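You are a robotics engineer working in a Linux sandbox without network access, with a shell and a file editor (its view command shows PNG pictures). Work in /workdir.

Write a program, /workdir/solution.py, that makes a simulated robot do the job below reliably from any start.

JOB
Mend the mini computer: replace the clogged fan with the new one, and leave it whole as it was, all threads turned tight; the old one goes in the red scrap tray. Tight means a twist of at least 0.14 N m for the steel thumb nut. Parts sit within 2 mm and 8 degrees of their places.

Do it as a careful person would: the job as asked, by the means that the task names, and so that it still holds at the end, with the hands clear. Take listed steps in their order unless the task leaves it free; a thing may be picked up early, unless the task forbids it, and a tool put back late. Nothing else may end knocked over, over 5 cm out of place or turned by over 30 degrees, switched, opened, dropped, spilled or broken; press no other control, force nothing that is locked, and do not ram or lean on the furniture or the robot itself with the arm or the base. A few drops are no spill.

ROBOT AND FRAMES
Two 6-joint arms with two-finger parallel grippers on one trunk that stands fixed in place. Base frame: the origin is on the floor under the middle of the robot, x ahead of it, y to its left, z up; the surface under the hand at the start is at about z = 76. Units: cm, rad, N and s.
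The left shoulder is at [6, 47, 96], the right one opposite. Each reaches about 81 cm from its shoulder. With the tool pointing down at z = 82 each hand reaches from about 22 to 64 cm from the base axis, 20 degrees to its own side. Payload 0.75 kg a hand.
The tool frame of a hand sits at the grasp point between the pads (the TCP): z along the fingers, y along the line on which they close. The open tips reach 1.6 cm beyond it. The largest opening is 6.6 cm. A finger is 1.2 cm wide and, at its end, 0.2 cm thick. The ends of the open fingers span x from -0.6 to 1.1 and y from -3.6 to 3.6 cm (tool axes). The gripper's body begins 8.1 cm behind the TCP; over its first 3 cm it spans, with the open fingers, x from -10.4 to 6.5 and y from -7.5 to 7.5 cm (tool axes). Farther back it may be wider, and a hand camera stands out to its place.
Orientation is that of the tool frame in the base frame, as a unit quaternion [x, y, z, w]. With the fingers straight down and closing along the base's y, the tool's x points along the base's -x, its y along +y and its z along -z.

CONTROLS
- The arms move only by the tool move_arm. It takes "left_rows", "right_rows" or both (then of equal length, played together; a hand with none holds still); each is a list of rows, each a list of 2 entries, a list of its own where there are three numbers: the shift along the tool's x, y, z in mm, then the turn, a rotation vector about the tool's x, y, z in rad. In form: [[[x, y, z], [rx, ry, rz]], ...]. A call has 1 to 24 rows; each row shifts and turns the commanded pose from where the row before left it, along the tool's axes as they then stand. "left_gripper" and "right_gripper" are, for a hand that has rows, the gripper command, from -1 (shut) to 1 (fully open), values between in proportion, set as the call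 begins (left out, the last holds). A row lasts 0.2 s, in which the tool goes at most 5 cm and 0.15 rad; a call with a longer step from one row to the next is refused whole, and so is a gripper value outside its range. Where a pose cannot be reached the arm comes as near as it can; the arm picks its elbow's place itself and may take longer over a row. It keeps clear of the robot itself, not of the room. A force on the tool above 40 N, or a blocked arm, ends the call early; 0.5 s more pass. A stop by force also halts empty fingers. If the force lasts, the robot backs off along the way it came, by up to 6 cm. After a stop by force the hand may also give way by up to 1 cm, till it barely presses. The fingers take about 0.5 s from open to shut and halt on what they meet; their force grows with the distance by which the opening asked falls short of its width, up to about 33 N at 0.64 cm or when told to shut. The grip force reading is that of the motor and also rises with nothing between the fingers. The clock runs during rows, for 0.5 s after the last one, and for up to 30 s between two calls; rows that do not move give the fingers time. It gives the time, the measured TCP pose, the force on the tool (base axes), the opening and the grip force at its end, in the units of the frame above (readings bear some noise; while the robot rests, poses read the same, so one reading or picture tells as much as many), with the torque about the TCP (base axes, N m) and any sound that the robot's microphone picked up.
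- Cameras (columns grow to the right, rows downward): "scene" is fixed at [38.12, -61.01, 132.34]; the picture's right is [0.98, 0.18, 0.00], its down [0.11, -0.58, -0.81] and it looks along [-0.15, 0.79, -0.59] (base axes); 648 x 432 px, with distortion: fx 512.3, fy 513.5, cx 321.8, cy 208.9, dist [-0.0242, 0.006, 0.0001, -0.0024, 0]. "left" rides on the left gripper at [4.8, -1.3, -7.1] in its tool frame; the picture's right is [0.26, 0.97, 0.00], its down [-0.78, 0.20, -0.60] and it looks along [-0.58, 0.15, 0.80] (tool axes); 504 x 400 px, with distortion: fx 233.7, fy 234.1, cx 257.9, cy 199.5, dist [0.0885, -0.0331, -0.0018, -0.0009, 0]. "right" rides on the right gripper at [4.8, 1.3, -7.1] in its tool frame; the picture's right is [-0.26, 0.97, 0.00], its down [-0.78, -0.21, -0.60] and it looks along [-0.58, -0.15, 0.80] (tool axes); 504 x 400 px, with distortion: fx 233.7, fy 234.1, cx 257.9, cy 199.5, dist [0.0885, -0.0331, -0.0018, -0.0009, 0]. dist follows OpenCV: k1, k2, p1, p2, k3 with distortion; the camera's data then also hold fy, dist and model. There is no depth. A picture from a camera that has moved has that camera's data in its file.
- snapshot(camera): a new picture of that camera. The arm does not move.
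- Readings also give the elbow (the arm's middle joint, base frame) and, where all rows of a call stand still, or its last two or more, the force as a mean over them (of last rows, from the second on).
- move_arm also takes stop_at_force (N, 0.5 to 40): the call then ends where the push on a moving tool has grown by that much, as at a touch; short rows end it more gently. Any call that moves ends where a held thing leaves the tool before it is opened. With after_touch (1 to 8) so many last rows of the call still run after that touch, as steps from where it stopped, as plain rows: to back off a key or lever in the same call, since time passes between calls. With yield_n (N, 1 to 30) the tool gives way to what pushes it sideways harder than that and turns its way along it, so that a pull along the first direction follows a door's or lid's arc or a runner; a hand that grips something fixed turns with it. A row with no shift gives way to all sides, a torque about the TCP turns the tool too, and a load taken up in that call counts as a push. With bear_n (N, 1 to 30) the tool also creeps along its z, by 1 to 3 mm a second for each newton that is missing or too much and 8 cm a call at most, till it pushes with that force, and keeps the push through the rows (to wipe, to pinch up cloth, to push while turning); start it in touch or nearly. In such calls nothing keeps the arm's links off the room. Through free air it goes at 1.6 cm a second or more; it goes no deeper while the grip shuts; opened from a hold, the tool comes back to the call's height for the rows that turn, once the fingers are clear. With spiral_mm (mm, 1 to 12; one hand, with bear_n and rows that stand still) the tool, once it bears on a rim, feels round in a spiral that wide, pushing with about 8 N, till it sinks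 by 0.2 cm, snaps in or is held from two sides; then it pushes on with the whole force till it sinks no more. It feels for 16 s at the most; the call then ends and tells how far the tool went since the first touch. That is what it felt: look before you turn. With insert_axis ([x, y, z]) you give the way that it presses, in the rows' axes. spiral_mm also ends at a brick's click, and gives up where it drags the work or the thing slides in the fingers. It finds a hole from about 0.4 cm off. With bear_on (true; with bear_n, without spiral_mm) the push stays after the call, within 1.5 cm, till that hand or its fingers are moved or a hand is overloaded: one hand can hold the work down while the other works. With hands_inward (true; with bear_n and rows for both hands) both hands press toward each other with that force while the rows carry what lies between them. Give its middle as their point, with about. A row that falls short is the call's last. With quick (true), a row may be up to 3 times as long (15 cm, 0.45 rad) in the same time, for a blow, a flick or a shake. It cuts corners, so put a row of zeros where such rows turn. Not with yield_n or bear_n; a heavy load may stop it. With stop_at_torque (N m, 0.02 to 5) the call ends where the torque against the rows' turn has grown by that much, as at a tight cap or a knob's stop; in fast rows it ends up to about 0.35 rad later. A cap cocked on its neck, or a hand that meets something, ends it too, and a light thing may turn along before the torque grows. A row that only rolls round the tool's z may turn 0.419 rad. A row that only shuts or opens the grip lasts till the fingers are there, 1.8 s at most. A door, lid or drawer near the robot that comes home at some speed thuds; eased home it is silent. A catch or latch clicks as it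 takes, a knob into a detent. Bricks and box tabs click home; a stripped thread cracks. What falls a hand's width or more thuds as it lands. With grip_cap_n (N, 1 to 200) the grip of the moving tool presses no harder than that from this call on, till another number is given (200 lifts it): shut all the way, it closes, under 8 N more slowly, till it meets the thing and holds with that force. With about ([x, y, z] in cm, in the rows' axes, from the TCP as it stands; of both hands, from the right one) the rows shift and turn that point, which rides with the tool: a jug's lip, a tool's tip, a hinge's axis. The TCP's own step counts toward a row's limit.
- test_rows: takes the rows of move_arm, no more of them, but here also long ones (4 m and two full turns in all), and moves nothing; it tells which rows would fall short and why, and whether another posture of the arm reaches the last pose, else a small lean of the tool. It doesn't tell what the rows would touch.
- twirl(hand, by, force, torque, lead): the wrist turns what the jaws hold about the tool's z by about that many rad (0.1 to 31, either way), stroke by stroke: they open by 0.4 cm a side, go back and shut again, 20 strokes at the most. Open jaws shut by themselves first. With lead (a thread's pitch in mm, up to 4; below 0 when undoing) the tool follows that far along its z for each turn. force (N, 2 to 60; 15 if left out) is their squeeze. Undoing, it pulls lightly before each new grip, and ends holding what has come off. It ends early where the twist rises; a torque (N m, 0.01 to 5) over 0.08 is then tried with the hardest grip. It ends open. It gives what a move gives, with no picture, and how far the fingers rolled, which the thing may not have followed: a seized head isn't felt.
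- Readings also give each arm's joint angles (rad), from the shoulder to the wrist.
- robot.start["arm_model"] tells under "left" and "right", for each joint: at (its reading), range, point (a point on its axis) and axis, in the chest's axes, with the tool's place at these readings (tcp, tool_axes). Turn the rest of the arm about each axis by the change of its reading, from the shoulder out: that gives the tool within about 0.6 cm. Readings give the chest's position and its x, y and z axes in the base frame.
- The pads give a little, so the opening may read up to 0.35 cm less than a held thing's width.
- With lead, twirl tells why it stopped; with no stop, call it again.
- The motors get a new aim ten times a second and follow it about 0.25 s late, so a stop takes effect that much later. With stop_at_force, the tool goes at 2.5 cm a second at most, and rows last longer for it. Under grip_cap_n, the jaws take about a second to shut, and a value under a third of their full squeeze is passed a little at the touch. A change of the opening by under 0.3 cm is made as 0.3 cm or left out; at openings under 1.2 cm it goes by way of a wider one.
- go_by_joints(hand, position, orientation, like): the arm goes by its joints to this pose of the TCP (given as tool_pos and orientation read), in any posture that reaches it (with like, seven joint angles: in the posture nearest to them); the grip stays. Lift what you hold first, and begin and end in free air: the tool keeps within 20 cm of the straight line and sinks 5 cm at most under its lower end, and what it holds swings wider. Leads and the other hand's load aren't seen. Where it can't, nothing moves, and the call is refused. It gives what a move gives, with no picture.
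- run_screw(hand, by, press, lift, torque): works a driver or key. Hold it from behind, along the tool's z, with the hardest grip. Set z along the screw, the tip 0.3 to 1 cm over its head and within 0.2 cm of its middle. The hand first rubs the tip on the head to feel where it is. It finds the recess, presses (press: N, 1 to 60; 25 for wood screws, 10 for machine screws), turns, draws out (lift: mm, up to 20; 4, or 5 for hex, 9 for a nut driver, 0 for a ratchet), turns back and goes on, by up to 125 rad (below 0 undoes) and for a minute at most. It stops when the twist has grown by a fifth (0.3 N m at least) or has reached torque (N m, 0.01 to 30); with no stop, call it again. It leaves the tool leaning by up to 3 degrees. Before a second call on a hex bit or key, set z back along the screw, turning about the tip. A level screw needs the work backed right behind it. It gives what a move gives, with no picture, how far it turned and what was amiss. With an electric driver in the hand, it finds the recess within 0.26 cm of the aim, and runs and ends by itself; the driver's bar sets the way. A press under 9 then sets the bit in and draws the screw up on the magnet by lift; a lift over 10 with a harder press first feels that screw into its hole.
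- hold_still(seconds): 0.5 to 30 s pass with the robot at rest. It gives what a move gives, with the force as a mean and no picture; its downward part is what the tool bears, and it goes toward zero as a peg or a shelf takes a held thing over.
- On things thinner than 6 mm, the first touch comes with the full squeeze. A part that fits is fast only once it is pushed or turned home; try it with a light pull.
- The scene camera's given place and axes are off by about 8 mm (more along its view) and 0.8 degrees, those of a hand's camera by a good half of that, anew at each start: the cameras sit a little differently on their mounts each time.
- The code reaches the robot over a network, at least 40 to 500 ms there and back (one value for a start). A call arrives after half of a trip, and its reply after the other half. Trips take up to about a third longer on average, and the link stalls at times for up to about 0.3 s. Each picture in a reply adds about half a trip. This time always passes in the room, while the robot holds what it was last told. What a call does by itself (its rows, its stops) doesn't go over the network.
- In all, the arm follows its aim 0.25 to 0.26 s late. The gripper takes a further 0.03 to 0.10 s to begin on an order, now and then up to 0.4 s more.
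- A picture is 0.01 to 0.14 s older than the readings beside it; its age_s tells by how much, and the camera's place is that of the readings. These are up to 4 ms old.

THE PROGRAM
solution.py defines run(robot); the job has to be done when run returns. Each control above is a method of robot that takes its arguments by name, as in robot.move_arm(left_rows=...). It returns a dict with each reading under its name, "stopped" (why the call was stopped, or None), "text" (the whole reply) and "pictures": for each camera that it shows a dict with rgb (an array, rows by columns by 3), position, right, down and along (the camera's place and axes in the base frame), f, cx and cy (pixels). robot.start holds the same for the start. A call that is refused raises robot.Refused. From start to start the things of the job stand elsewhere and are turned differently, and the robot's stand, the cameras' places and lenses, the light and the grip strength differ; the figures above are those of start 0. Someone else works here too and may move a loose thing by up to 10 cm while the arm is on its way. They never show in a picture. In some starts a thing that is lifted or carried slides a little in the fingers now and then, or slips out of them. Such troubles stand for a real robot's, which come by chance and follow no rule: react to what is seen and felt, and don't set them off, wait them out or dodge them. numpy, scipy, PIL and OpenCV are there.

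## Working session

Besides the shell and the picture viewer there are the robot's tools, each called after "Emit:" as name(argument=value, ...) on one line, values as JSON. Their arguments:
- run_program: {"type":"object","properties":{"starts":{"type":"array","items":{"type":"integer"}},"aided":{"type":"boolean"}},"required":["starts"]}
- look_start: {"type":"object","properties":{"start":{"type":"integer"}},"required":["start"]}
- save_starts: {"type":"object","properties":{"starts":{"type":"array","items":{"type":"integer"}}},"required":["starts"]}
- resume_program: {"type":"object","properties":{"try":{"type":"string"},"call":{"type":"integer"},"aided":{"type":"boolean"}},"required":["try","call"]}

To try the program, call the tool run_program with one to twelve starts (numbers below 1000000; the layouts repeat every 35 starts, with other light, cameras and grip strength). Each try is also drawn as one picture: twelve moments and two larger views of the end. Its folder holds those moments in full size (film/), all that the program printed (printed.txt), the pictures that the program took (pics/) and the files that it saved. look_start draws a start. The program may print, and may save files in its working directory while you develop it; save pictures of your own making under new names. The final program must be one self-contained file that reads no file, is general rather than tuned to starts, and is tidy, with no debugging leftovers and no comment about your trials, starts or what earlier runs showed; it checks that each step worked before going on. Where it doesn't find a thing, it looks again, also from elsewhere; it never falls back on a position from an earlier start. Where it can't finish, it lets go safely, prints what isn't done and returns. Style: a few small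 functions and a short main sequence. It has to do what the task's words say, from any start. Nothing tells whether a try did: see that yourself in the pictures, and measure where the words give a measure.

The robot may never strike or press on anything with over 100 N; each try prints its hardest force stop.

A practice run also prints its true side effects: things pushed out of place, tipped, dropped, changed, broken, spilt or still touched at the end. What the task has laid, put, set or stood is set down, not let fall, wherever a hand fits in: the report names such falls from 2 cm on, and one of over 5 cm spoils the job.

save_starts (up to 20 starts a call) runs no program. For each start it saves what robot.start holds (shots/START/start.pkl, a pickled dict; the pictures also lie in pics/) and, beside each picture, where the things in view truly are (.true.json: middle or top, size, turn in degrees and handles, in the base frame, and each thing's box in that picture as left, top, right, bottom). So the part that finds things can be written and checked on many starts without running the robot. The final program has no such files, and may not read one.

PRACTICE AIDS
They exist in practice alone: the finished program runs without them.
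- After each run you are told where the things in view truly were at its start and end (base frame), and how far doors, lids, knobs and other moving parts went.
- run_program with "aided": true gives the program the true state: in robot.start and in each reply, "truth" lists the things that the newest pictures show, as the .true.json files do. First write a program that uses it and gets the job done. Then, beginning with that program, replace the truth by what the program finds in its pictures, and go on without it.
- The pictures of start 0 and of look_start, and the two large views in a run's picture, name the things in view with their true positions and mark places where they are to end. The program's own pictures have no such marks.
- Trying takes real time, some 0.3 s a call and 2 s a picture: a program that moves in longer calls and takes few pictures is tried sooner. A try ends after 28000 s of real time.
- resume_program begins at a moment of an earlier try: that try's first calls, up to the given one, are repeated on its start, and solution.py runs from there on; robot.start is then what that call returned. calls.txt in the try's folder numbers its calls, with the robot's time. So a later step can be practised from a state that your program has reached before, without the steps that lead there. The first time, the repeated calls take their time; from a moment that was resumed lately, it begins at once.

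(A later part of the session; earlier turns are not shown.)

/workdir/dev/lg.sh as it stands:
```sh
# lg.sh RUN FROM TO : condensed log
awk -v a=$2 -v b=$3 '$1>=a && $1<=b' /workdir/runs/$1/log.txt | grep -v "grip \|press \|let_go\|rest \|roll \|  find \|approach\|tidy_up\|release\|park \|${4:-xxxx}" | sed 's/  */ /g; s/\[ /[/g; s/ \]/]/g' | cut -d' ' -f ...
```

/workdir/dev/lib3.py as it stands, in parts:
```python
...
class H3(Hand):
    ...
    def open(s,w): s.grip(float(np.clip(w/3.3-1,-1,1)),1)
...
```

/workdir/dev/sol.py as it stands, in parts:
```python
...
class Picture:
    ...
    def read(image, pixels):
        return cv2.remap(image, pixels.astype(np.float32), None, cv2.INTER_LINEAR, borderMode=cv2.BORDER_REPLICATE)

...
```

Emit:
run_program(starts=[73,74,75,76,77,78,79,80,81,82,83,84], aided=true)

```text
start 73: the program ran to its end; ended at 1170 s after 755 calls; force stops 0; side effects: none; picture: runs/061_start73/film.png
truly, at the start (base frame, cm): mini computer case middle [42.7, 7.8, 78.1], turned -86.0 degrees; vented lid middle [42.7, 7.8, 78.9], turned -86.0 degrees; new fan middle [29.6, 9.8, 76.5], turned -67.0 degrees; steel thumb nut middle [42.4, 12.6, 80.0], turned -86.0 degrees; steel thumb nut middle [43.0, 3.0, 80.0], turned -86.0 degrees; clogged fan middle [42.7, 7.8, 77.9], turned -86.0 degrees; red scrap tray top [33.8, -6.8, 76.4], turned -109.0 degrees; red scrap tray middle [33.8, -6.8, 77.1], turned -109.0 degrees; empty white reel middle [48.5, -4.5, 77.2], turned -70.0 degrees; soldering iron middle [61.1, 39.4, 79.9], turned -90.0 degrees; soldering iron rest middle [61.0, 41.0, 78.3], turned -90.0 degrees; mug middle [58.0, -12.0, 80.7], turned -120.0 degrees; kitchen scale tare button middle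 [57.4, 2.5, 77.9], slid to -0.0 (shut 0.0, open 0.2)
truly, at the end (base frame, cm): mini computer case middle [43.2, 7.9, 78.1], turned -86.0 degrees; vented lid middle [43.2, 7.9, 78.9], turned -86.0 degrees; new fan middle [43.2, 7.9, 77.9], turned 94.0 degrees; steel thumb nut middle [42.8, 12.7, 80.0], turned -76.0 degrees; steel thumb nut middle [43.5, 3.1, 80.0], turned -111.0 degrees; clogged fan middle [34.0, -6.7, 76.9], turned 56.0 degrees; red scrap tray top [33.8, -6.7, 76.4], turned -109.0 degrees; red scrap tray middle [33.8, -6.7, 77.1], turned -109.0 degrees; empty white reel middle [48.5, -4.5, 77.2], turned -70.0 degrees; mug middle [58.0, -12.0, 80.7], turned -120.0 degrees
truly, parts that move: kitchen scale tare button slides from 0 (shut) to 2 (open) mm: -0 at the start, -0 to -0 on the way, -0 at the end; top desk drawer slides from 0 (shut) to 360 (open) mm: 0 at the start, 0 to 0 on the way, 0 at the end; soldering switch slides from 0 (shut) to 12 (open) mm: 0 at the start, 0 to 0 on the way, 0 at the end; middle desk drawer slides from 0 (shut) to 360 (open) mm: 0 at the start, 0 to 0 on the way, 0 at the end
287 take off lid: stopped in row 24 (left hand): the held thing left the tool; the commanded pose is now the measured one
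calls 755 t 1169.9 cpu 95 0:0 1:54 2:171 3:273 4:314 5:359 6:391 7:465 8:597 9:723 10:754

start 74: the program ran to its end; ended at 1545 s after 743 calls; force stops 0; side effects: none; picture: runs/061_start74/film.png
truly, at the start (base frame, cm): mini computer case middle [40.5, 13.7, 78.1], turned -92.0 degrees; vented lid middle [40.5, 13.7, 78.9], turned -92.0 degrees; new fan middle [32.5, 1.0, 76.5], turned 70.0 degrees; steel thumb nut middle [40.7, 18.5, 80.0], turned -92.0 degrees; steel thumb nut middle [40.4, 8.9, 80.0], turned -92.0 degrees; clogged fan middle [40.5, 13.7, 77.9], turned -92.0 degrees; red scrap tray top [35.1, -15.8, 76.4], turned -61.0 degrees; red scrap tray middle [35.1, -15.8, 77.1], turned -61.0 degrees; empty white reel middle [48.5, -14.5, 77.2], turned -70.0 degrees; kitchen scale tare button middle [57.4, -7.5, 77.9], slid to -0.0 (shut 0.0, open 0.2); mug middle [58.0, -22.0, 80.7], turned -120.0 degrees; soldering iron middle [61.1, 29.4, 79.9], turned -90.0 degrees; green practice board middle [54.5, 41.5, 77.4], turned -90.0 degrees; steel board holder middle [54.5, 41.5, 76.7], turned -90.0 degrees; soldering iron rest middle [61.0, 31.0, 78.3], turned -90.0 degrees; lid middle [72.0, -23.0, 97.0], turned -70.0 degrees
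truly, at the end (base frame, cm): mini computer case middle [38.8, 15.6, 78.1], turned -70.0 degrees; vented lid middle [38.8, 15.6, 78.9], turned -70.0 degrees; new fan middle [38.8, 15.6, 77.9], turned -70.0 degrees; steel thumb nut middle [37.1, 20.1, 80.0], turned -80.0 degrees; steel thumb nut middle [40.4, 11.1, 80.0], turned -81.0 degrees; clogged fan middle [35.2, -15.8, 76.9], turned 89.0 degrees; red scrap tray top [35.1, -15.8, 76.4], turned -61.0 degrees; red scrap tray middle [35.1, -15.8, 77.1], turned -61.0 degrees; empty white reel middle [48.5, -14.5, 77.2], turned -70.0 degrees; mug middle [58.0, -22.0, 80.7], turned -120.0 degrees
truly, parts that move: kitchen scale tare button slides from 0 (shut) to 2 (open) mm: -0 at the start, -0 to -0 on the way, -0 at the end; top desk drawer slides from 0 (shut) to 360 (open) mm: 0 at the start, 0 to 0 on the way, 0 at the end; middle desk drawer slides from 0 (shut) to 360 (open) mm: 0 at the start, 0 to 0 on the way, 0 at the end; second bay contact spring slides from 0 (shut) to 2 (open) mm: -0 at the start, -0 to -0 on the way, -0 at the end; soldering switch slides from 0 (shut) to 12 (open) mm: 0 at the start, 0 to 0 on the way, 0 at the end
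285 take off lid: stopped in row 7 (left hand): the held thing left the tool; the commanded pose is now the measured one
403 put on lid: the lid lies where no hand gets at it
calls 743 t 1544.6 cpu 100 0:0 1:50 2:160 3:266 4:291 5:365 6:401 7:485 8:614 9:731 10:741

start 75: the program ran to its end; ended at 1314 s after 705 calls; force stops 0; side effects: none; picture: runs/061_start75/film.png
truly, at the start (base frame, cm): mini computer case middle [36.5, 3.7, 78.1], turned -152.0 degrees; vented lid middle [36.5, 3.7, 78.9], turned -152.0 degrees; new fan middle [45.1, -9.9, 76.5], turned 38.0 degrees; steel thumb nut middle [40.7, 6.0, 80.0], turned -152.0 degrees; steel thumb nut middle [32.2, 1.5, 80.0], turned -152.0 degrees; clogged fan middle [36.5, 3.7, 77.9], turned -152.0 degrees; red scrap tray top [32.6, -9.5, 76.4], turned 100.0 degrees; red scrap tray middle [32.6, -9.5, 77.1], turned 100.0 degrees; empty white reel middle [48.5, -24.5, 77.2], turned -70.0 degrees; kitchen scale tare button middle [57.4, -17.5, 77.9], slid to -0.0 (shut 0.0, open 0.2); mug middle [58.0, -32.0, 80.7], turned -120.0 degrees; soldering iron middle [61.1, 19.4, 79.9], turned -90.0 degrees; lid middle [72.0, -33.0, 97.0], turned -70.0 degrees
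truly, at the end (base frame, cm): mini computer case middle [34.8, 4.2, 78.1], turned -148.0 degrees; vented lid middle [34.9, 4.1, 78.9], turned -148.0 degrees; steel thumb nut middle [38.9, 6.8, 80.0], turned -157.0 degrees; steel thumb nut middle [30.8, 1.6, 80.0], turned -152.0 degrees; clogged fan middle [32.6, -9.4, 76.9], turned 175.0 degrees; red scrap tray top [32.7, -9.5, 76.4], turned 100.0 degrees; empty white reel middle [48.5, -24.5, 77.2], turned -70.0 degrees; red scrap tray middle [32.7, -9.5, 77.1], turned 100.0 degrees; mug middle [58.0, -32.0, 80.7], turned -120.0 degrees; kitchen scale tare button middle [57.4, -17.5, 77.9], slid to -0.0 (shut 0.0, open 0.2); top desk drawer middle [43.5, -16.9, 61.8], slid to 0.0 (shut 0.0, open 36.0)
truly, parts that move: kitchen scale tare button slides from 0 (shut) to 2 (open) mm: -0 at the start, -0 to -0 on the way, -0 at the end; top desk drawer slides from 0 (shut) to 360 (open) mm: 0 at the start, 0 to 0 on the way, 0 at the end; spray head slides from 0 (shut) to 5 (open) mm: -0 at the start, -0 to -0 on the way, -0 at the end
calls 705 t 1313.9 cpu 95 0:0 1:53 2:167 3:280 4:305 5:358 6:423 7:458 8:570 9:693 10:703

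start 76: the program ran to its end; ended at 1303 s after 825 calls; force stops 0; side effects: none; picture: runs/061_start76/film.png
truly, at the start (base frame, cm): mini computer case middle [46.0, 2.4, 78.1], turned -107.0 degrees; vented lid middle [46.0, 2.4, 78.9], turned -107.0 degrees; new fan middle [37.5, -8.3, 76.5], turned 103.0 degrees; steel thumb nut middle [47.4, 7.0, 80.0], turned -107.0 degrees; steel thumb nut middle [44.6, -2.2, 80.0], turned -107.0 degrees; clogged fan middle [46.0, 2.4, 77.9], turned -107.0 degrees; red scrap tray top [36.1, -20.5, 76.4], turned 12.0 degrees; red scrap tray middle [36.1, -20.5, 77.1], turned 12.0 degrees; empty white reel middle [48.5, -24.5, 77.2], turned -70.0 degrees; kitchen scale tare button middle [57.4, -17.5, 77.9], slid to -0.0 (shut 0.0, open 0.2); soldering iron middle [61.1, 19.5, 79.9], turned -90.0 degrees; green practice board middle [54.5, 31.5, 77.4], turned -90.0 degrees; mug middle [58.0, -32.0, 80.7], turned -120.0 degrees; soldering iron rest middle [61.0, 21.0, 78.3], turned -90.0 degrees; steel board holder middle [54.5, 31.5, 76.7], turned -90.0 degrees; kitchen scale middle [66.0, -12.0, 76.9], turned -90.0 degrees
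truly, at the end (base frame, cm): mini computer case middle [46.2, 2.5, 78.1], turned -107.0 degrees; vented lid middle [46.2, 2.6, 78.9], turned -107.0 degrees; new fan middle [46.2, 2.5, 77.9], turned -107.0 degrees; steel thumb nut middle [47.6, 7.1, 80.0], turned -116.0 degrees; steel thumb nut middle [44.8, -2.0, 80.0], turned -115.0 degrees; clogged fan middle [36.1, -20.4, 76.9], turned 177.0 degrees; red scrap tray top [36.1, -20.5, 76.4], turned 12.0 degrees; red scrap tray middle [36.1, -20.5, 77.1], turned 12.0 degrees; empty white reel middle [48.5, -24.5, 77.2], turned -70.0 degrees; green practice board middle [54.5, 31.5, 77.4], turned -90.0 degrees; steel board holder middle [54.5, 31.5, 76.7], turned -90.0 degrees; mug middle [58.0, -32.0, 80.7], turned -120.0 degrees; kitchen scale tare button middle [57.4, -17.5, 77.9], slid to -0.0 (shut 0.0, open 0.2); top desk drawer middle [43.5, -16.9, 61.8], slid to 0.0 (shut 0.0, open 36.0); soldering iron rest middle [61.0, 21.0, 78.3], turned -90.0 degrees; soldering iron middle [61.1, 19.5, 79.9], turned -90.0 degrees
truly, parts that move: kitchen scale tare button slides from 0 (shut) to 2 (open) mm: -0 at the start, -0 to -0 on the way, -0 at the end; top desk drawer slides from 0 (shut) to 360 (open) mm: 0 at the start, 0 to 0 on the way, 0 at the end; soldering switch slides from 0 (shut) to 12 (open) mm: 0 at the start, 0 to 0 on the way, 0 at the end; spray head slides from 0 (shut) to 5 (open) mm: -0 at the start, -0 to -0 on the way, -0 at the end; middle desk drawer slides from 0 (shut) to 360 (open) mm: 0 at the start, 0 to 0 on the way, 0 at the end
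349 take off lid: stopped in row 5 (left hand): the held thing left the tool; the commanded pose is now the measured one
calls 825 t 1302.5 cpu 127 0:0 1:66 2:216 3:336 4:378 5:452 6:522 7:563 8:677 9:793 10:824

start 77: the program ran to its end; ended at 1342 s after 814 calls; force stops 0; side effects: none; picture: runs/061_start77/film.png
truly, at the start (base frame, cm): mini computer case middle [37.9, -5.2, 78.1], turned -82.0 degrees; vented lid middle [37.9, -5.2, 78.9], turned -82.0 degrees; new fan middle [49.6, 12.5, 76.5], turned -59.0 degrees; steel thumb nut middle [37.2, -0.4, 80.0], turned -82.0 degrees; steel thumb nut middle [38.5, -10.0, 80.0], turned -82.0 degrees; clogged fan middle [37.9, -5.2, 77.9], turned -82.0 degrees; red scrap tray top [52.5, -3.3, 76.4], turned -163.0 degrees; empty white reel middle [53.5, -19.5, 77.2], turned -70.0 degrees; red scrap tray middle [52.5, -3.3, 77.1], turned -163.0 degrees; kitchen scale tare button middle [62.4, -12.5, 77.9], slid to -0.0 (shut 0.0, open 0.2); mug middle [63.0, -27.0, 80.7], turned -120.0 degrees
truly, at the end (base frame, cm): mini computer case middle [38.0, -5.3, 78.1], turned -81.0 degrees; vented lid middle [38.1, -5.2, 78.9], turned -81.0 degrees; new fan middle [38.0, -5.3, 77.9], turned 99.0 degrees; steel thumb nut middle [37.3, -0.5, 80.0], turned -35.0 degrees; steel thumb nut middle [38.8, -10.0, 80.0], turned -93.0 degrees; clogged fan middle [52.6, -3.2, 76.9], turned 107.0 degrees; red scrap tray top [52.5, -3.3, 76.4], turned -163.0 degrees; empty white reel middle [53.5, -19.5, 77.2], turned -70.0 degrees; mug middle [63.0, -27.0, 80.7], turned -120.0 degrees; red scrap tray middle [52.5, -3.3, 77.1], turned -163.0 degrees
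truly, parts that move: kitchen scale tare button slides from 0 (shut) to 2 (open) mm: -0 at the start, -0 to -0 on the way, -0 at the end; top desk drawer slides from 0 (shut) to 360 (open) mm: 0 at the start, 0 to 0 on the way, 0 at the end; middle desk drawer slides from 0 (shut) to 360 (open) mm: 0 at the start, 0 to 0 on the way, 0 at the end
320 take off lid: stopped in row 18 (left hand): the held thing left the tool; the commanded pose is now the measured one
calls 814 t 1341.7 cpu 111 0:0 1:50 2:180 3:303 4:369 5:449 6:492 7:551 8:663 9:781 10:813

start 78: the program ran to its end; ended at 1055 s after 621 calls; force stops 0; side effects: none; picture: runs/061_start78/film.png
truly, at the start (base frame, cm): mini computer case middle [43.1, 5.6, 78.1], turned -116.0 degrees; vented lid middle [43.1, 5.6, 78.9], turned -116.0 degrees; new fan middle [46.4, -7.4, 76.5], turned 131.0 degrees; steel thumb nut middle [45.3, 9.9, 80.0], turned -116.0 degrees; steel thumb nut middle [41.0, 1.3, 80.0], turned -116.0 degrees; clogged fan middle [43.1, 5.6, 77.9], turned -116.0 degrees; red scrap tray top [46.9, -21.7, 76.4], turned -82.0 degrees; red scrap tray middle [46.9, -21.7, 77.1], turned -82.0 degrees; soldering iron middle [71.1, 29.4, 79.9], turned -90.0 degrees; empty white reel middle [58.5, -14.5, 77.2], turned -70.0 degrees; soldering iron rest middle [71.0, 31.0, 78.3], turned -90.0 degrees; kitchen scale tare button middle [67.4, -7.5, 77.9], slid to -0.0 (shut 0.0, open 0.2); green practice board middle [64.5, 41.5, 77.4], turned -90.0 degrees; steel board holder middle [64.5, 41.5, 76.7], turned -90.0 degrees; top desk drawer middle [53.5, -6.9, 61.8], slid to 0.0 (shut 0.0, open 36.0)
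truly, at the end (base frame, cm): mini computer case middle [42.7, 6.4, 78.1], turned -124.0 degrees; vented lid middle [42.4, 6.3, 79.0], turned -60.0 degrees; steel thumb nut middle [53.6, 26.0, 76.6], turned 5.0 degrees; steel thumb nut middle [39.9, 29.2, 76.6], turned -163.0 degrees; clogged fan middle [47.0, -21.6, 76.9], turned 173.0 degrees; red scrap tray top [46.9, -21.7, 76.4], turned -82.0 degrees; red scrap tray middle [46.9, -21.7, 77.1], turned -82.0 degrees; empty white reel middle [58.5, -14.5, 77.2], turned -70.0 degrees
truly, parts that move: kitchen scale tare button slides from 0 (shut) to 2 (open) mm: -0 at the start, -0 to -0 on the way, -0 at the end; top desk drawer slides from 0 (shut) to 360 (open) mm: 0 at the start, 0 to 0 on the way, 0 at the end; middle desk drawer slides from 0 (shut) to 360 (open) mm: 0 at the start, 0 to 0 on the way, 0 at the end
452 fit new fan: a pose is out of reach
566 put on lid: stopped in row 5 (left hand): the held thing left the tool; the commanded pose is now the measured one
574 put on lid: the lid does not lie flat on the case
582 put on lid: the lid does not lie flat on the case
590 put on lid: the lid does not lie flat on the case
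598 put on lid: the lid does not lie flat on the case
606 put on lid: the lid does not lie flat on the case
614 put on lid: the lid does not lie flat on the case
614 Not done: put on lid, screw on nut, screw on nut, put case back
calls 621 t 1054.7 cpu 114 0:0 1:62 2:184 3:318 4:344 5:419 6:512 7:614 8:620

start 79: the program ran to its end; ended at 1373 s after 721 calls; force stops 0; side effects: none; picture: runs/061_start79/film.png
truly, at the start (base frame, cm): mini computer case middle [43.4, 16.3, 78.1], turned -22.0 degrees; vented lid middle [43.4, 16.3, 78.9], turned -22.0 degrees; new fan middle [35.3, -0.2, 76.5], turned 135.0 degrees; steel thumb nut middle [38.9, 18.1, 80.0], turned -22.0 degrees; steel thumb nut middle [47.8, 14.5, 80.0], turned -22.0 degrees; clogged fan middle [43.4, 16.3, 77.9], turned -22.0 degrees; red scrap tray top [37.7, -10.2, 76.4], turned -86.0 degrees; red scrap tray middle [37.7, -10.2, 77.1], turned -86.0 degrees; empty white reel middle [48.5, -4.5, 77.2], turned -70.0 degrees; mug middle [58.0, -12.0, 80.7], turned -120.0 degrees; kitchen scale tare button middle [57.4, 2.5, 77.9], slid to -0.0 (shut 0.0, open 0.2); soldering iron middle [61.1, 39.5, 79.9], turned -90.0 degrees; soldering iron rest middle [61.0, 41.0, 78.3], turned -90.0 degrees; green practice board middle [54.5, 51.5, 77.4], turned -90.0 degrees; steel board holder middle [54.5, 51.5, 76.7], turned -90.0 degrees; kitchen scale middle [66.0, 8.0, 76.9], turned -90.0 degrees
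truly, at the end (base frame, cm): mini computer case middle [43.1, 15.9, 78.1], turned -13.0 degrees; vented lid middle [43.1, 16.0, 78.9], turned -13.0 degrees; new fan middle [43.1, 15.9, 77.9], turned 167.0 degrees; steel thumb nut middle [38.5, 17.0, 80.0], turned 29.0 degrees; steel thumb nut middle [47.8, 14.8, 80.0], turned -17.0 degrees; clogged fan middle [37.8, -10.3, 76.9], turned 49.0 degrees; red scrap tray top [37.7, -10.2, 76.4], turned -86.0 degrees; red scrap tray middle [37.7, -10.2, 77.1], turned -86.0 degrees; soldering iron middle [61.1, 39.5, 79.9], turned -90.0 degrees; green practice board middle [54.5, 51.5, 77.4], turned -90.0 degrees; steel board holder middle [54.5, 51.5, 76.7], turned -90.0 degrees; empty white reel middle [48.5, -4.5, 77.2], turned -70.0 degrees; soldering iron rest middle [61.0, 41.0, 78.3], turned -90.0 degrees; mug middle [58.0, -12.0, 80.7], turned -120.0 degrees
truly, parts that move: kitchen scale tare button slides from 0 (shut) to 2 (open) mm: -0 at the start, -0 to -0 on the way, -0 at the end; top desk drawer slides from 0 (shut) to 360 (open) mm: 0 at the start, 0 to 0 on the way, 0 at the end; soldering switch slides from 0 (shut) to 12 (open) mm: 0 at the start, 0 to 0 on the way, 0 at the end; middle desk drawer slides from 0 (shut) to 360 (open) mm: 0 at the start, 0 to 0 on the way, 0 at the end
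calls 721 t 1372.7 cpu 91 0:0 1:50 2:173 3:277 4:302 5:354 6:385 7:418 8:526 9:689 10:719

start 80: the program ran to its end; ended at 1307 s after 683 calls; force stops 0; side effects: none; picture: runs/061_start80/film.png
truly, at the start (base frame, cm): mini computer case middle [35.5, 6.9, 78.1], turned -57.0 degrees; vented lid middle [35.5, 6.9, 78.9], turned -57.0 degrees; new fan middle [39.0, -11.1, 76.5], turned 87.0 degrees; steel thumb nut middle [32.9, 10.9, 80.0], turned -57.0 degrees; steel thumb nut middle [38.1, 2.8, 80.0], turned -57.0 degrees; clogged fan middle [35.5, 6.9, 77.9], turned -57.0 degrees; red scrap tray top [52.0, 6.1, 76.4], turned -76.0 degrees; empty white reel middle [53.5, -9.5, 77.2], turned -70.0 degrees; red scrap tray middle [52.0, 6.1, 77.1], turned -76.0 degrees; kitchen scale tare button middle [62.4, -2.5, 77.9], slid to -0.0 (shut 0.0, open 0.2); mug middle [63.0, -17.0, 80.7], turned -120.0 degrees; top desk drawer middle [48.5, -1.9, 61.8], slid to 0.0 (shut 0.0, open 36.0); kitchen scale middle [71.0, 3.0, 76.9], turned -90.0 degrees; lid middle [77.0, -18.0, 97.0], turned -70.0 degrees
truly, at the end (base frame, cm): mini computer case middle [35.9, 8.8, 78.1], turned -41.0 degrees; vented lid middle [35.9, 8.8, 78.9], turned -41.0 degrees; new fan middle [35.9, 8.8, 77.9], turned 49.0 degrees; steel thumb nut middle [32.3, 11.9, 80.0], turned 20.0 degrees; steel thumb nut middle [39.5, 5.6, 80.0], turned -48.0 degrees; clogged fan middle [52.2, 6.1, 76.9], turned 29.0 degrees; red scrap tray top [51.9, 6.1, 76.4], turned -76.0 degrees; empty white reel middle [53.5, -9.5, 77.2], turned -70.0 degrees; green practice board middle [59.5, 46.5, 77.4], turned -90.0 degrees; steel board holder middle [59.5, 46.5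, 76.7], turned -90.0 degrees; red scrap tray middle [51.9, 6.1, 77.1], turned -76.0 degrees; soldering iron middle [66.1, 34.4, 79.9], turned -90.0 degrees; mug middle [63.0, -17.0, 80.7], turned -120.0 degrees
truly, parts that move: kitchen scale tare button slides from 0 (shut) to 2 (open) mm: -0 at the start, -0 to -0 on the way, -0 at the end; top desk drawer slides from 0 (shut) to 360 (open) mm: 0 at the start, 0 to 0 on the way, 0 at the end; middle desk drawer slides from 0 (shut) to 360 (open) mm: 0 at the start, 0 to 0 on the way, 0 at the end
calls 683 t 1307.1 cpu 91 0:0 1:50 2:164 3:266 4:298 5:342 6:393 7:429 8:567 9:671 10:681

start 81: the program ran to its end; ended at 1243 s after 721 calls; force stops 0; side effects: none; picture: runs/061_start81/film.png
truly, at the start (base frame, cm): mini computer case middle [40.9, 7.1, 78.1], turned -105.0 degrees; vented lid middle [40.9, 7.1, 78.9], turned -105.0 degrees; new fan middle [30.5, 7.4, 76.5], turned 158.0 degrees; steel thumb nut middle [42.1, 11.7, 80.0], turned -105.0 degrees; steel thumb nut middle [39.7, 2.4, 80.0], turned -105.0 degrees; clogged fan middle [40.9, 7.1, 77.9], turned -105.0 degrees; red scrap tray top [38.2, -12.2, 76.4], turned -83.0 degrees; red scrap tray middle [38.2, -12.2, 77.1], turned -83.0 degrees; empty white reel middle [48.5, -4.5, 77.2], turned -70.0 degrees; soldering iron middle [61.1, 39.5, 79.9], turned -90.0 degrees; mug middle [58.0, -12.0, 80.7], turned -120.0 degrees; kitchen scale tare button middle [57.4, 2.5, 77.9], slid to -0.0 (shut 0.0, open 0.2); soldering iron rest middle [61.0, 41.0, 78.3], turned -90.0 degrees
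truly, at the end (base frame, cm): mini computer case middle [40.2, 7.8, 78.1], turned -99.0 degrees; vented lid middle [40.3, 7.8, 78.9], turned -99.0 degrees; new fan middle [40.2, 7.8, 77.9], turned -9.0 degrees; steel thumb nut middle [41.0, 12.5, 80.0], turned -51.0 degrees; steel thumb nut middle [39.5, 3.0, 80.0], turned -115.0 degrees; clogged fan middle [38.2, -12.2, 76.9], turned -98.0 degrees; red scrap tray top [38.2, -12.2, 76.4], turned -83.0 degrees; red scrap tray middle [38.2, -12.2, 77.1], turned -83.0 degrees; empty white reel middle [48.5, -4.5, 77.2], turned -70.0 degrees; mug middle [58.0, -12.0, 80.7], turned -120.0 degrees
truly, parts that move: kitchen scale tare button slides from 0 (shut) to 2 (open) mm: -0 at the start, -0 to -0 on the way, -0 at the end; top desk drawer slides from 0 (shut) to 360 (open) mm: 0 at the start, 0 to 0 on the way, 0 at the end; soldering switch slides from 0 (shut) to 12 (open) mm: 0 at the start, 0 to 0 on the way, 0 at the end; middle desk drawer slides from 0 (shut) to 360 (open) mm: 0 at the start, 0 to 0 on the way, 0 at the end
calls 721 t 1242.9 cpu 92 0:0 1:50 2:162 3:270 4:297 5:372 6:409 7:446 8:586 9:709 10:719

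start 82: the program ran to its end; ended at 1235 s after 777 calls; force stops 0; side effects: none; picture: runs/061_start82/film.png
truly, at the start (base frame, cm): mini computer case middle [51.3, 16.6, 78.1], turned -119.0 degrees; vented lid middle [51.3, 16.6, 78.9], turned -119.0 degrees; new fan middle [39.0, 3.9, 76.5], turned -173.0 degrees; steel thumb nut middle [53.7, 20.8, 80.0], turned -119.0 degrees; steel thumb nut middle [49.0, 12.4, 80.0], turned -119.0 degrees; clogged fan middle [51.3, 16.6, 77.9], turned -119.0 degrees; red scrap tray top [42.0, -5.2, 76.4], turned 99.0 degrees; red scrap tray middle [42.0, -5.2, 77.1], turned 99.0 degrees; empty white reel middle [53.5, 0.5, 77.2], turned -70.0 degrees; mug middle [63.0, -7.0, 80.7], turned -120.0 degrees; kitchen scale tare button middle [62.4, 7.5, 77.9], slid to -0.0 (shut 0.0, open 0.2); top desk drawer middle [48.5, 8.1, 61.8], slid to 0.0 (shut 0.0, open 36.0); soldering iron middle [66.1, 44.4, 79.9], turned -90.0 degrees; water bottle middle [77.0, -8.0, 86.6], turned -70.0 degrees; kitchen scale middle [71.0, 13.0, 76.9], turned -90.0 degrees
truly, at the end (base frame, cm): mini computer case middle [51.2, 17.0, 78.1], turned -119.0 degrees; vented lid middle [51.2, 17.0, 78.9], turned -120.0 degrees; new fan middle [51.2, 17.0, 77.9], turned 61.0 degrees; steel thumb nut middle [53.5, 21.2, 80.0], turned -86.0 degrees; steel thumb nut middle [48.8, 12.8, 80.0], turned -127.0 degrees; clogged fan middle [41.8, -5.0, 76.9], turned 176.0 degrees; red scrap tray top [41.6, -5.0, 76.4], turned 101.0 degrees; red scrap tray middle [41.6, -5.0, 77.1], turned 101.0 degrees; soldering iron middle [66.1, 44.4, 79.9], turned -90.0 degrees
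truly, parts that move: kitchen scale tare button slides from 0 (shut) to 2 (open) mm: -0 at the start, -0 to -0 on the way, -0 at the end; top desk drawer slides from 0 (shut) to 360 (open) mm: 0 at the start, 0 to 0 on the way, 0 at the end; middle desk drawer slides from 0 (shut) to 360 (open) mm: 0 at the start, 0 to 0 on the way, 0 at the end
337 scrap old fan: the hands could not both get at the case where it stood
calls 777 t 1234.9 cpu 105 0:0 1:53 2:185 3:293 4:317 5:419 6:457 7:494 8:633 9:747 10:776

start 83: the program ran to its end; ended at 1187 s after 732 calls; force stops 0; side effects: none; picture: runs/061_start83/film.png
truly, at the start (base frame, cm): mini computer case middle [40.0, 13.0, 78.1], turned -133.0 degrees; vented lid middle [40.0, 13.0, 78.9], turned -133.0 degrees; new fan middle [34.6, 0.7, 76.5], turned -165.0 degrees; steel thumb nut middle [43.3, 16.5, 80.0], turned -133.0 degrees; steel thumb nut middle [36.7, 9.5, 80.0], turned -133.0 degrees; clogged fan middle [40.0, 13.0, 77.9], turned -133.0 degrees; red scrap tray top [37.1, -18.7, 76.4], turned -85.0 degrees; red scrap tray middle [37.1, -18.7, 77.1], turned -85.0 degrees; empty white reel middle [53.5, -9.5, 77.2], turned -70.0 degrees; mug middle [63.0, -17.0, 80.7], turned -120.0 degrees; kitchen scale tare button middle [62.4, -2.5, 77.9], slid to -0.0 (shut 0.0, open 0.2); soldering iron middle [66.1, 34.4, 79.9], turned -90.0 degrees; soldering iron rest middle [66.0, 36.0, 78.3], turned -90.0 degrees; green practice board middle [59.5, 46.5, 77.4], turned -90.0 degrees; steel board holder middle [59.5, 46.5, 76.7], turned -90.0 degrees; lid middle [77.0, -18.0, 97.0], turned -70.0 degrees
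truly, at the end (base frame, cm): mini computer case middle [38.9, 13.9, 78.1], turned -135.0 degrees; vented lid middle [38.9, 13.9, 78.9], turned -135.0 degrees; new fan middle [38.9, 13.9, 77.9], turned -45.0 degrees; steel thumb nut middle [42.2, 17.3, 80.0], turned -90.0 degrees; steel thumb nut middle [35.5, 10.5, 80.0], turned -150.0 degrees; clogged fan middle [37.1, -18.6, 76.9], turned -175.0 degrees; red scrap tray top [37.1, -18.7, 76.4], turned -85.0 degrees; red scrap tray middle [37.1, -18.7, 77.1], turned -85.0 degrees; empty white reel middle [53.5, -9.5, 77.2], turned -70.0 degrees; mug middle [63.0, -17.0, 80.7], turned -120.0 degrees
truly, parts that move: kitchen scale tare button slides from 0 (shut) to 2 (open) mm: -0 at the start, -0 to -0 on the way, -0 at the end; top desk drawer slides from 0 (shut) to 360 (open) mm: 0 at the start, 0 to 0 on the way, 0 at the end; middle desk drawer slides from 0 (shut) to 360 (open) mm: 0 at the start, 0 to 0 on the way, 0 at the end
calls 732 t 1187.3 cpu 89 0:0 1:58 2:160 3:272 4:295 5:368 6:405 7:451 8:574 9:720 10:730

start 84: the program ran to its end; ended at 1609 s after 874 calls; force stops 0; side effects: none; picture: runs/061_start84/film.png
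truly, at the start (base frame, cm): mini computer case middle [43.2, -1.2, 78.1], turned -80.0 degrees; vented lid middle [43.2, -1.2, 78.9], turned -80.0 degrees; new fan middle [38.2, 12.3, 76.5], turned 32.0 degrees; steel thumb nut middle [42.4, 3.5, 80.0], turned -80.0 degrees; steel thumb nut middle [44.1, -6.0, 80.0], turned -80.0 degrees; red scrap tray top [35.0, -15.5, 76.4], turned 169.0 degrees; red scrap tray middle [35.0, -15.5, 77.1], turned 169.0 degrees; empty white reel middle [48.5, -14.5, 77.2], turned -70.0 degrees; kitchen scale tare button middle [57.4, -7.5, 77.9], slid to -0.0 (shut 0.0, open 0.2); mug middle [58.0, -22.0, 80.7], turned -120.0 degrees; soldering iron middle [61.1, 29.5, 79.9], turned -90.0 degrees; lid middle [72.0, -23.0, 97.0], turned -70.0 degrees; top desk drawer middle [43.5, -6.9, 61.8], slid to 0.0 (shut 0.0, open 36.0); soldering iron rest middle [61.0, 31.0, 78.3], turned -90.0 degrees; kitchen scale middle [66.0, -2.0, 76.9], turned -90.0 degrees; green practice board middle [54.5, 41.5, 77.4], turned -90.0 degrees
truly, at the end (base frame, cm): mini computer case middle [39.8, -0.1, 78.1], turned -80.0 degrees; vented lid middle [39.8, -0.1, 78.9], turned -80.0 degrees; new fan middle [39.8, -0.1, 77.9], turned 10.0 degrees; steel thumb nut middle [39.0, 4.7, 80.0], turned -61.0 degrees; steel thumb nut middle [40.7, -4.8, 80.0], turned -21.0 degrees; clogged fan middle [35.2, -15.3, 76.9], turned -86.0 degrees; red scrap tray top [35.1, -15.4, 76.4], turned 169.0 degrees; red scrap tray middle [35.1, -15.4, 77.1], turned 169.0 degrees; empty white reel middle [48.5, -14.5, 77.2], turned -70.0 degrees; mug middle [58.0, -22.0, 80.7], turned -120.0 degrees; soldering iron middle [61.1, 29.5, 79.9], turned -90.0 degrees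; soldering iron rest middle [61.0, 31.0, 78.3], turned -90.0 degrees; kitchen scale tare button middle [57.4, -7.5, 77.9], slid to -0.0 (shut 0.0, open 0.2)
truly, parts that move: kitchen scale tare button slides from 0 (shut) to 2 (open) mm: -0 at the start, -0 to -0 on the way, -0 at the end; top desk drawer slides from 0 (shut) to 360 (open) mm: 0 at the start, 0 to 0 on the way, 0 at the end; spray head slides from 0 (shut) to 5 (open) mm: -0 at the start, -0 to -0 on the way, -0 at the end; middle desk drawer slides from 0 (shut) to 360 (open) mm: 0 at the start, 0 to 0 on the way, 0 at the end
calls 874 t 1608.6 cpu 122 0:0 1:58 2:231 3:361 4:390 5:463 6:509 7:567 8:712 9:842 10:873
```

```bash
cd /workdir/dev; sh lg.sh 061_start78 560 584 "xxx" 140; sh lg.sh 061_start78 419 456 "look .* True s 0.[789]" 140;  sh lg.sh 061_start74 284 294 "xxx" 140; sh lg.sh 061_start74 401 440 "look .* True s 0.[789]" 140
```

```text
560 load left lid s 0.90 n 210 [0.35 0.01 1.89] at [42.22 6.1 79.3] tilt 0.1 err [-0.38 -0.2 -0.1] 1.1 tilt 0
562 load left lid s 0.91 n 210 [0.35 0. 1.89] at [42.27 6.05 79.25] tilt 0.3 err [-0.43 -0.25 -0.05] 1.1 tilt 1
566 !! move_arm [] stopped in row 5 (left hand): the held thing left the tool; the commanded pose is now the measured one []
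566 PRINT put on lid: stopped in row 5 (left hand): the held thing left the tool; the commanded pose is now the measured one
569 recover lid
572 look left lid True s 0.85 n 324 [41.95 6. 2.11] [2.51 0.01 -0.] err [-0.45 -0.3 -0.09] 0.8 tilt 0 tool [5.93 1.32 8.52]
572 bring_case_near 
573 check_lid 
574 look left lid False s 0.10 n 240 [42.16 6.16 0.99] [2.5 0. 0.] err [-0.24 -0.14 -0.1] -63.1 tilt 0 tool [-0.6 0.03 6.69]
574 PRINT put on lid: the lid does not lie flat on the case
577 recover lid
580 look left lid True s 0.86 n 324 [42.02 5.95 2.11] [2.55 0.01 -0.] err [-0.38 -0.35 -0.05] 0.7 tilt 0 tool [5.98 1.07 8.14]
580 bring_case_near 
581 check_lid 
582 look left lid False s 0.08 n 245 [42.16 6.16 0.99] [2.5 0. 0.] err [-0.24 -0.14 -0.1] -63.1 tilt 0 tool [-0.36 0.06 6.83]
582 PRINT put on lid: the lid does not lie flat on the case
419 === STEP 5 fit_new_fan
419 take_upright new fan
419 pass_on new fan left
419 take right new fan [0. 0.38 1.76]
434 set_down right [41. -5. 0.52]
435 load right new fan s 0.84 n 53 [0.41 -0.01 2.02] at [40.93 -5.12 79.48] tilt 0.5 err [0.53 -0.42 -0.12] -0.9 tilt 1
441 pass_on new fan left
441 take left new fan [0. 0.03 1.93]
452 PRINT fit new fan: a pose is out of reach
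455 take_upright new fan
455 pass_on new fan left
455 take left new fan [0. 0.43 1.99]
285 !! move_arm [] stopped in row 7 (left hand): the held thing left the tool; the commanded pose is now the measured one []
285 PRINT take off lid: stopped in row 7 (left hand): the held thing left the tool; the commanded pose is now the measured one
288 recover lid
291 look left lid True s 0.83 n 301 [36.99 26.05 0.19] [-0.01 -0. -0.01] err [0.29 -0.75 -0.01] -1.9 tilt 0 tool [-1.69 2.58 10.39]
291 === STEP 4 scrap_old_fan
291 pull_old_fan 
291 bring_case_near 
291 plan_pull 
401 === STEP 6 put_on_lid
401 bring_case_near 
402 find left case
403 take_upright lid 
403 pass_on lid left
403 PRINT put on lid: the lid lies where no hand gets at it
406 recover lid
409 lift_free lid
409 take left lid [-3.58 0. 1.76]
415 look left lid True s 0.69 n 209 [37.08 26.03 0.19] err [0.38 -0.77 -0.] -1.9 tilt 0 tool [-3.59 0.13 2.99]
417 look left lid True s 0.67 n 202 [37.06 26.02 0.19] err [0.36 -0.78 0.] -1.9 tilt 0 tool [-3.52 -0.06 1.71]
423 set_down left [37. 27. 0.]
424 load left lid s 0.65 n 186 [3.55 0.01 1.64] at [37.09 26.91 79.79] tilt 0.7 err [0.39 -0.79 0.19] -3.2 tilt 0
430 bring_case_near 
433 find left case
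434 take_upright lid 
434 take left lid [-0.38 0. 1.76]
```

```bash
cd /workdir/dev; cat > t30.py <<'E'
import glob,re,sys,numpy as np
for f in sorted(sum([glob.glob('/workdir/runs/%s*/log.txt'%a) for a in sys.argv[1:]],[])):
    L=open(f).read().split('\n');seq=None
    for i,l in enumerate(L):
        if 'STEP 6' in l: seq=[]
        if seq is not None and ' load ' in l and 'lid' in l and 'err' in l:
            v=[np.array(x.split(),float) for x in re.findall(r'\[([^\]]*)\]',l)]
            seq.append('%.1f'%(v[1][2]-v[2][2]-76))
        if seq is not None and 'PRINT' in l: seq.append('!')
        if seq is not None and 'check_lid' in l: seq.append('(%s)'%re.findall(r'\[([^\]]*)\]',L[i+1])[1].split()[0])
        if 'STEP 7' in l and seq is not None:
            if len(seq)>6: print(f.split('/')[3][:3]+f.split('/')[3][9:],' '.join(seq[:34]))
            else: print(seq[-2],seq[-1],end='; ')
            seq=None
E
python t30.py 060 061
```

```text
2.5 (2.44); 2.5 (2.5); 2.5 (2.44); 2.6 (2.44); 06063 ! 5.7 4.5 4.2 4.2 5.0 4.6 4.1 3.7 3.3 4.9 4.7 4.2 4.2 4.9 4.6 4.2 4.2 4.7 4.3 3.9 3.5 2.5 (2.46)
2.5 (2.46); 2.6 (2.45); 06068 5.5 4.3 4.2 4.2 4.9 4.4 3.8 3.2 2.5 (2.46)
06069 5.5 4.7 4.2 4.1 5.0 4.3 3.9 3.3 2.6 (2.46)
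2.5 (2.46); 06071 5.3 4.4 4.2 4.2 5.0 4.4 4.2 3.5 2.6 (2.46)
2.6 (2.44); 06173 5.6 4.7 4.2 4.2 4.8 4.7 4.3 4.2 5.1 4.7 4.2 3.7 2.9 (2.46)
06174 ! 3.6 5.3 4.6 4.0 3.6 3.3 4.9 4.7 4.2 3.6 2.6 (2.42)
2.5 (2.51); 2.5 (2.48); 06177 5.4 4.5 4.2 4.2 4.9 4.4 3.9 3.3 2.6 (2.48)
06178 5.4 4.5 4.0 3.4 3.3 ! (2.5) ! (2.5) ! (2.5) ! (2.5) ! (2.5) ! (2.5) ! !
2.6 (2.46); 2.5 (2.45); 2.5 (2.52); 2.6 (2.5); 06183 5.4 4.3 4.2 4.2 4.9 4.4 3.9 3.4 2.5 (2.47)
06184 5.3 4.6 4.1 4.2 5.1 4.3 4.1 3.3 2.5 (2.47)
```

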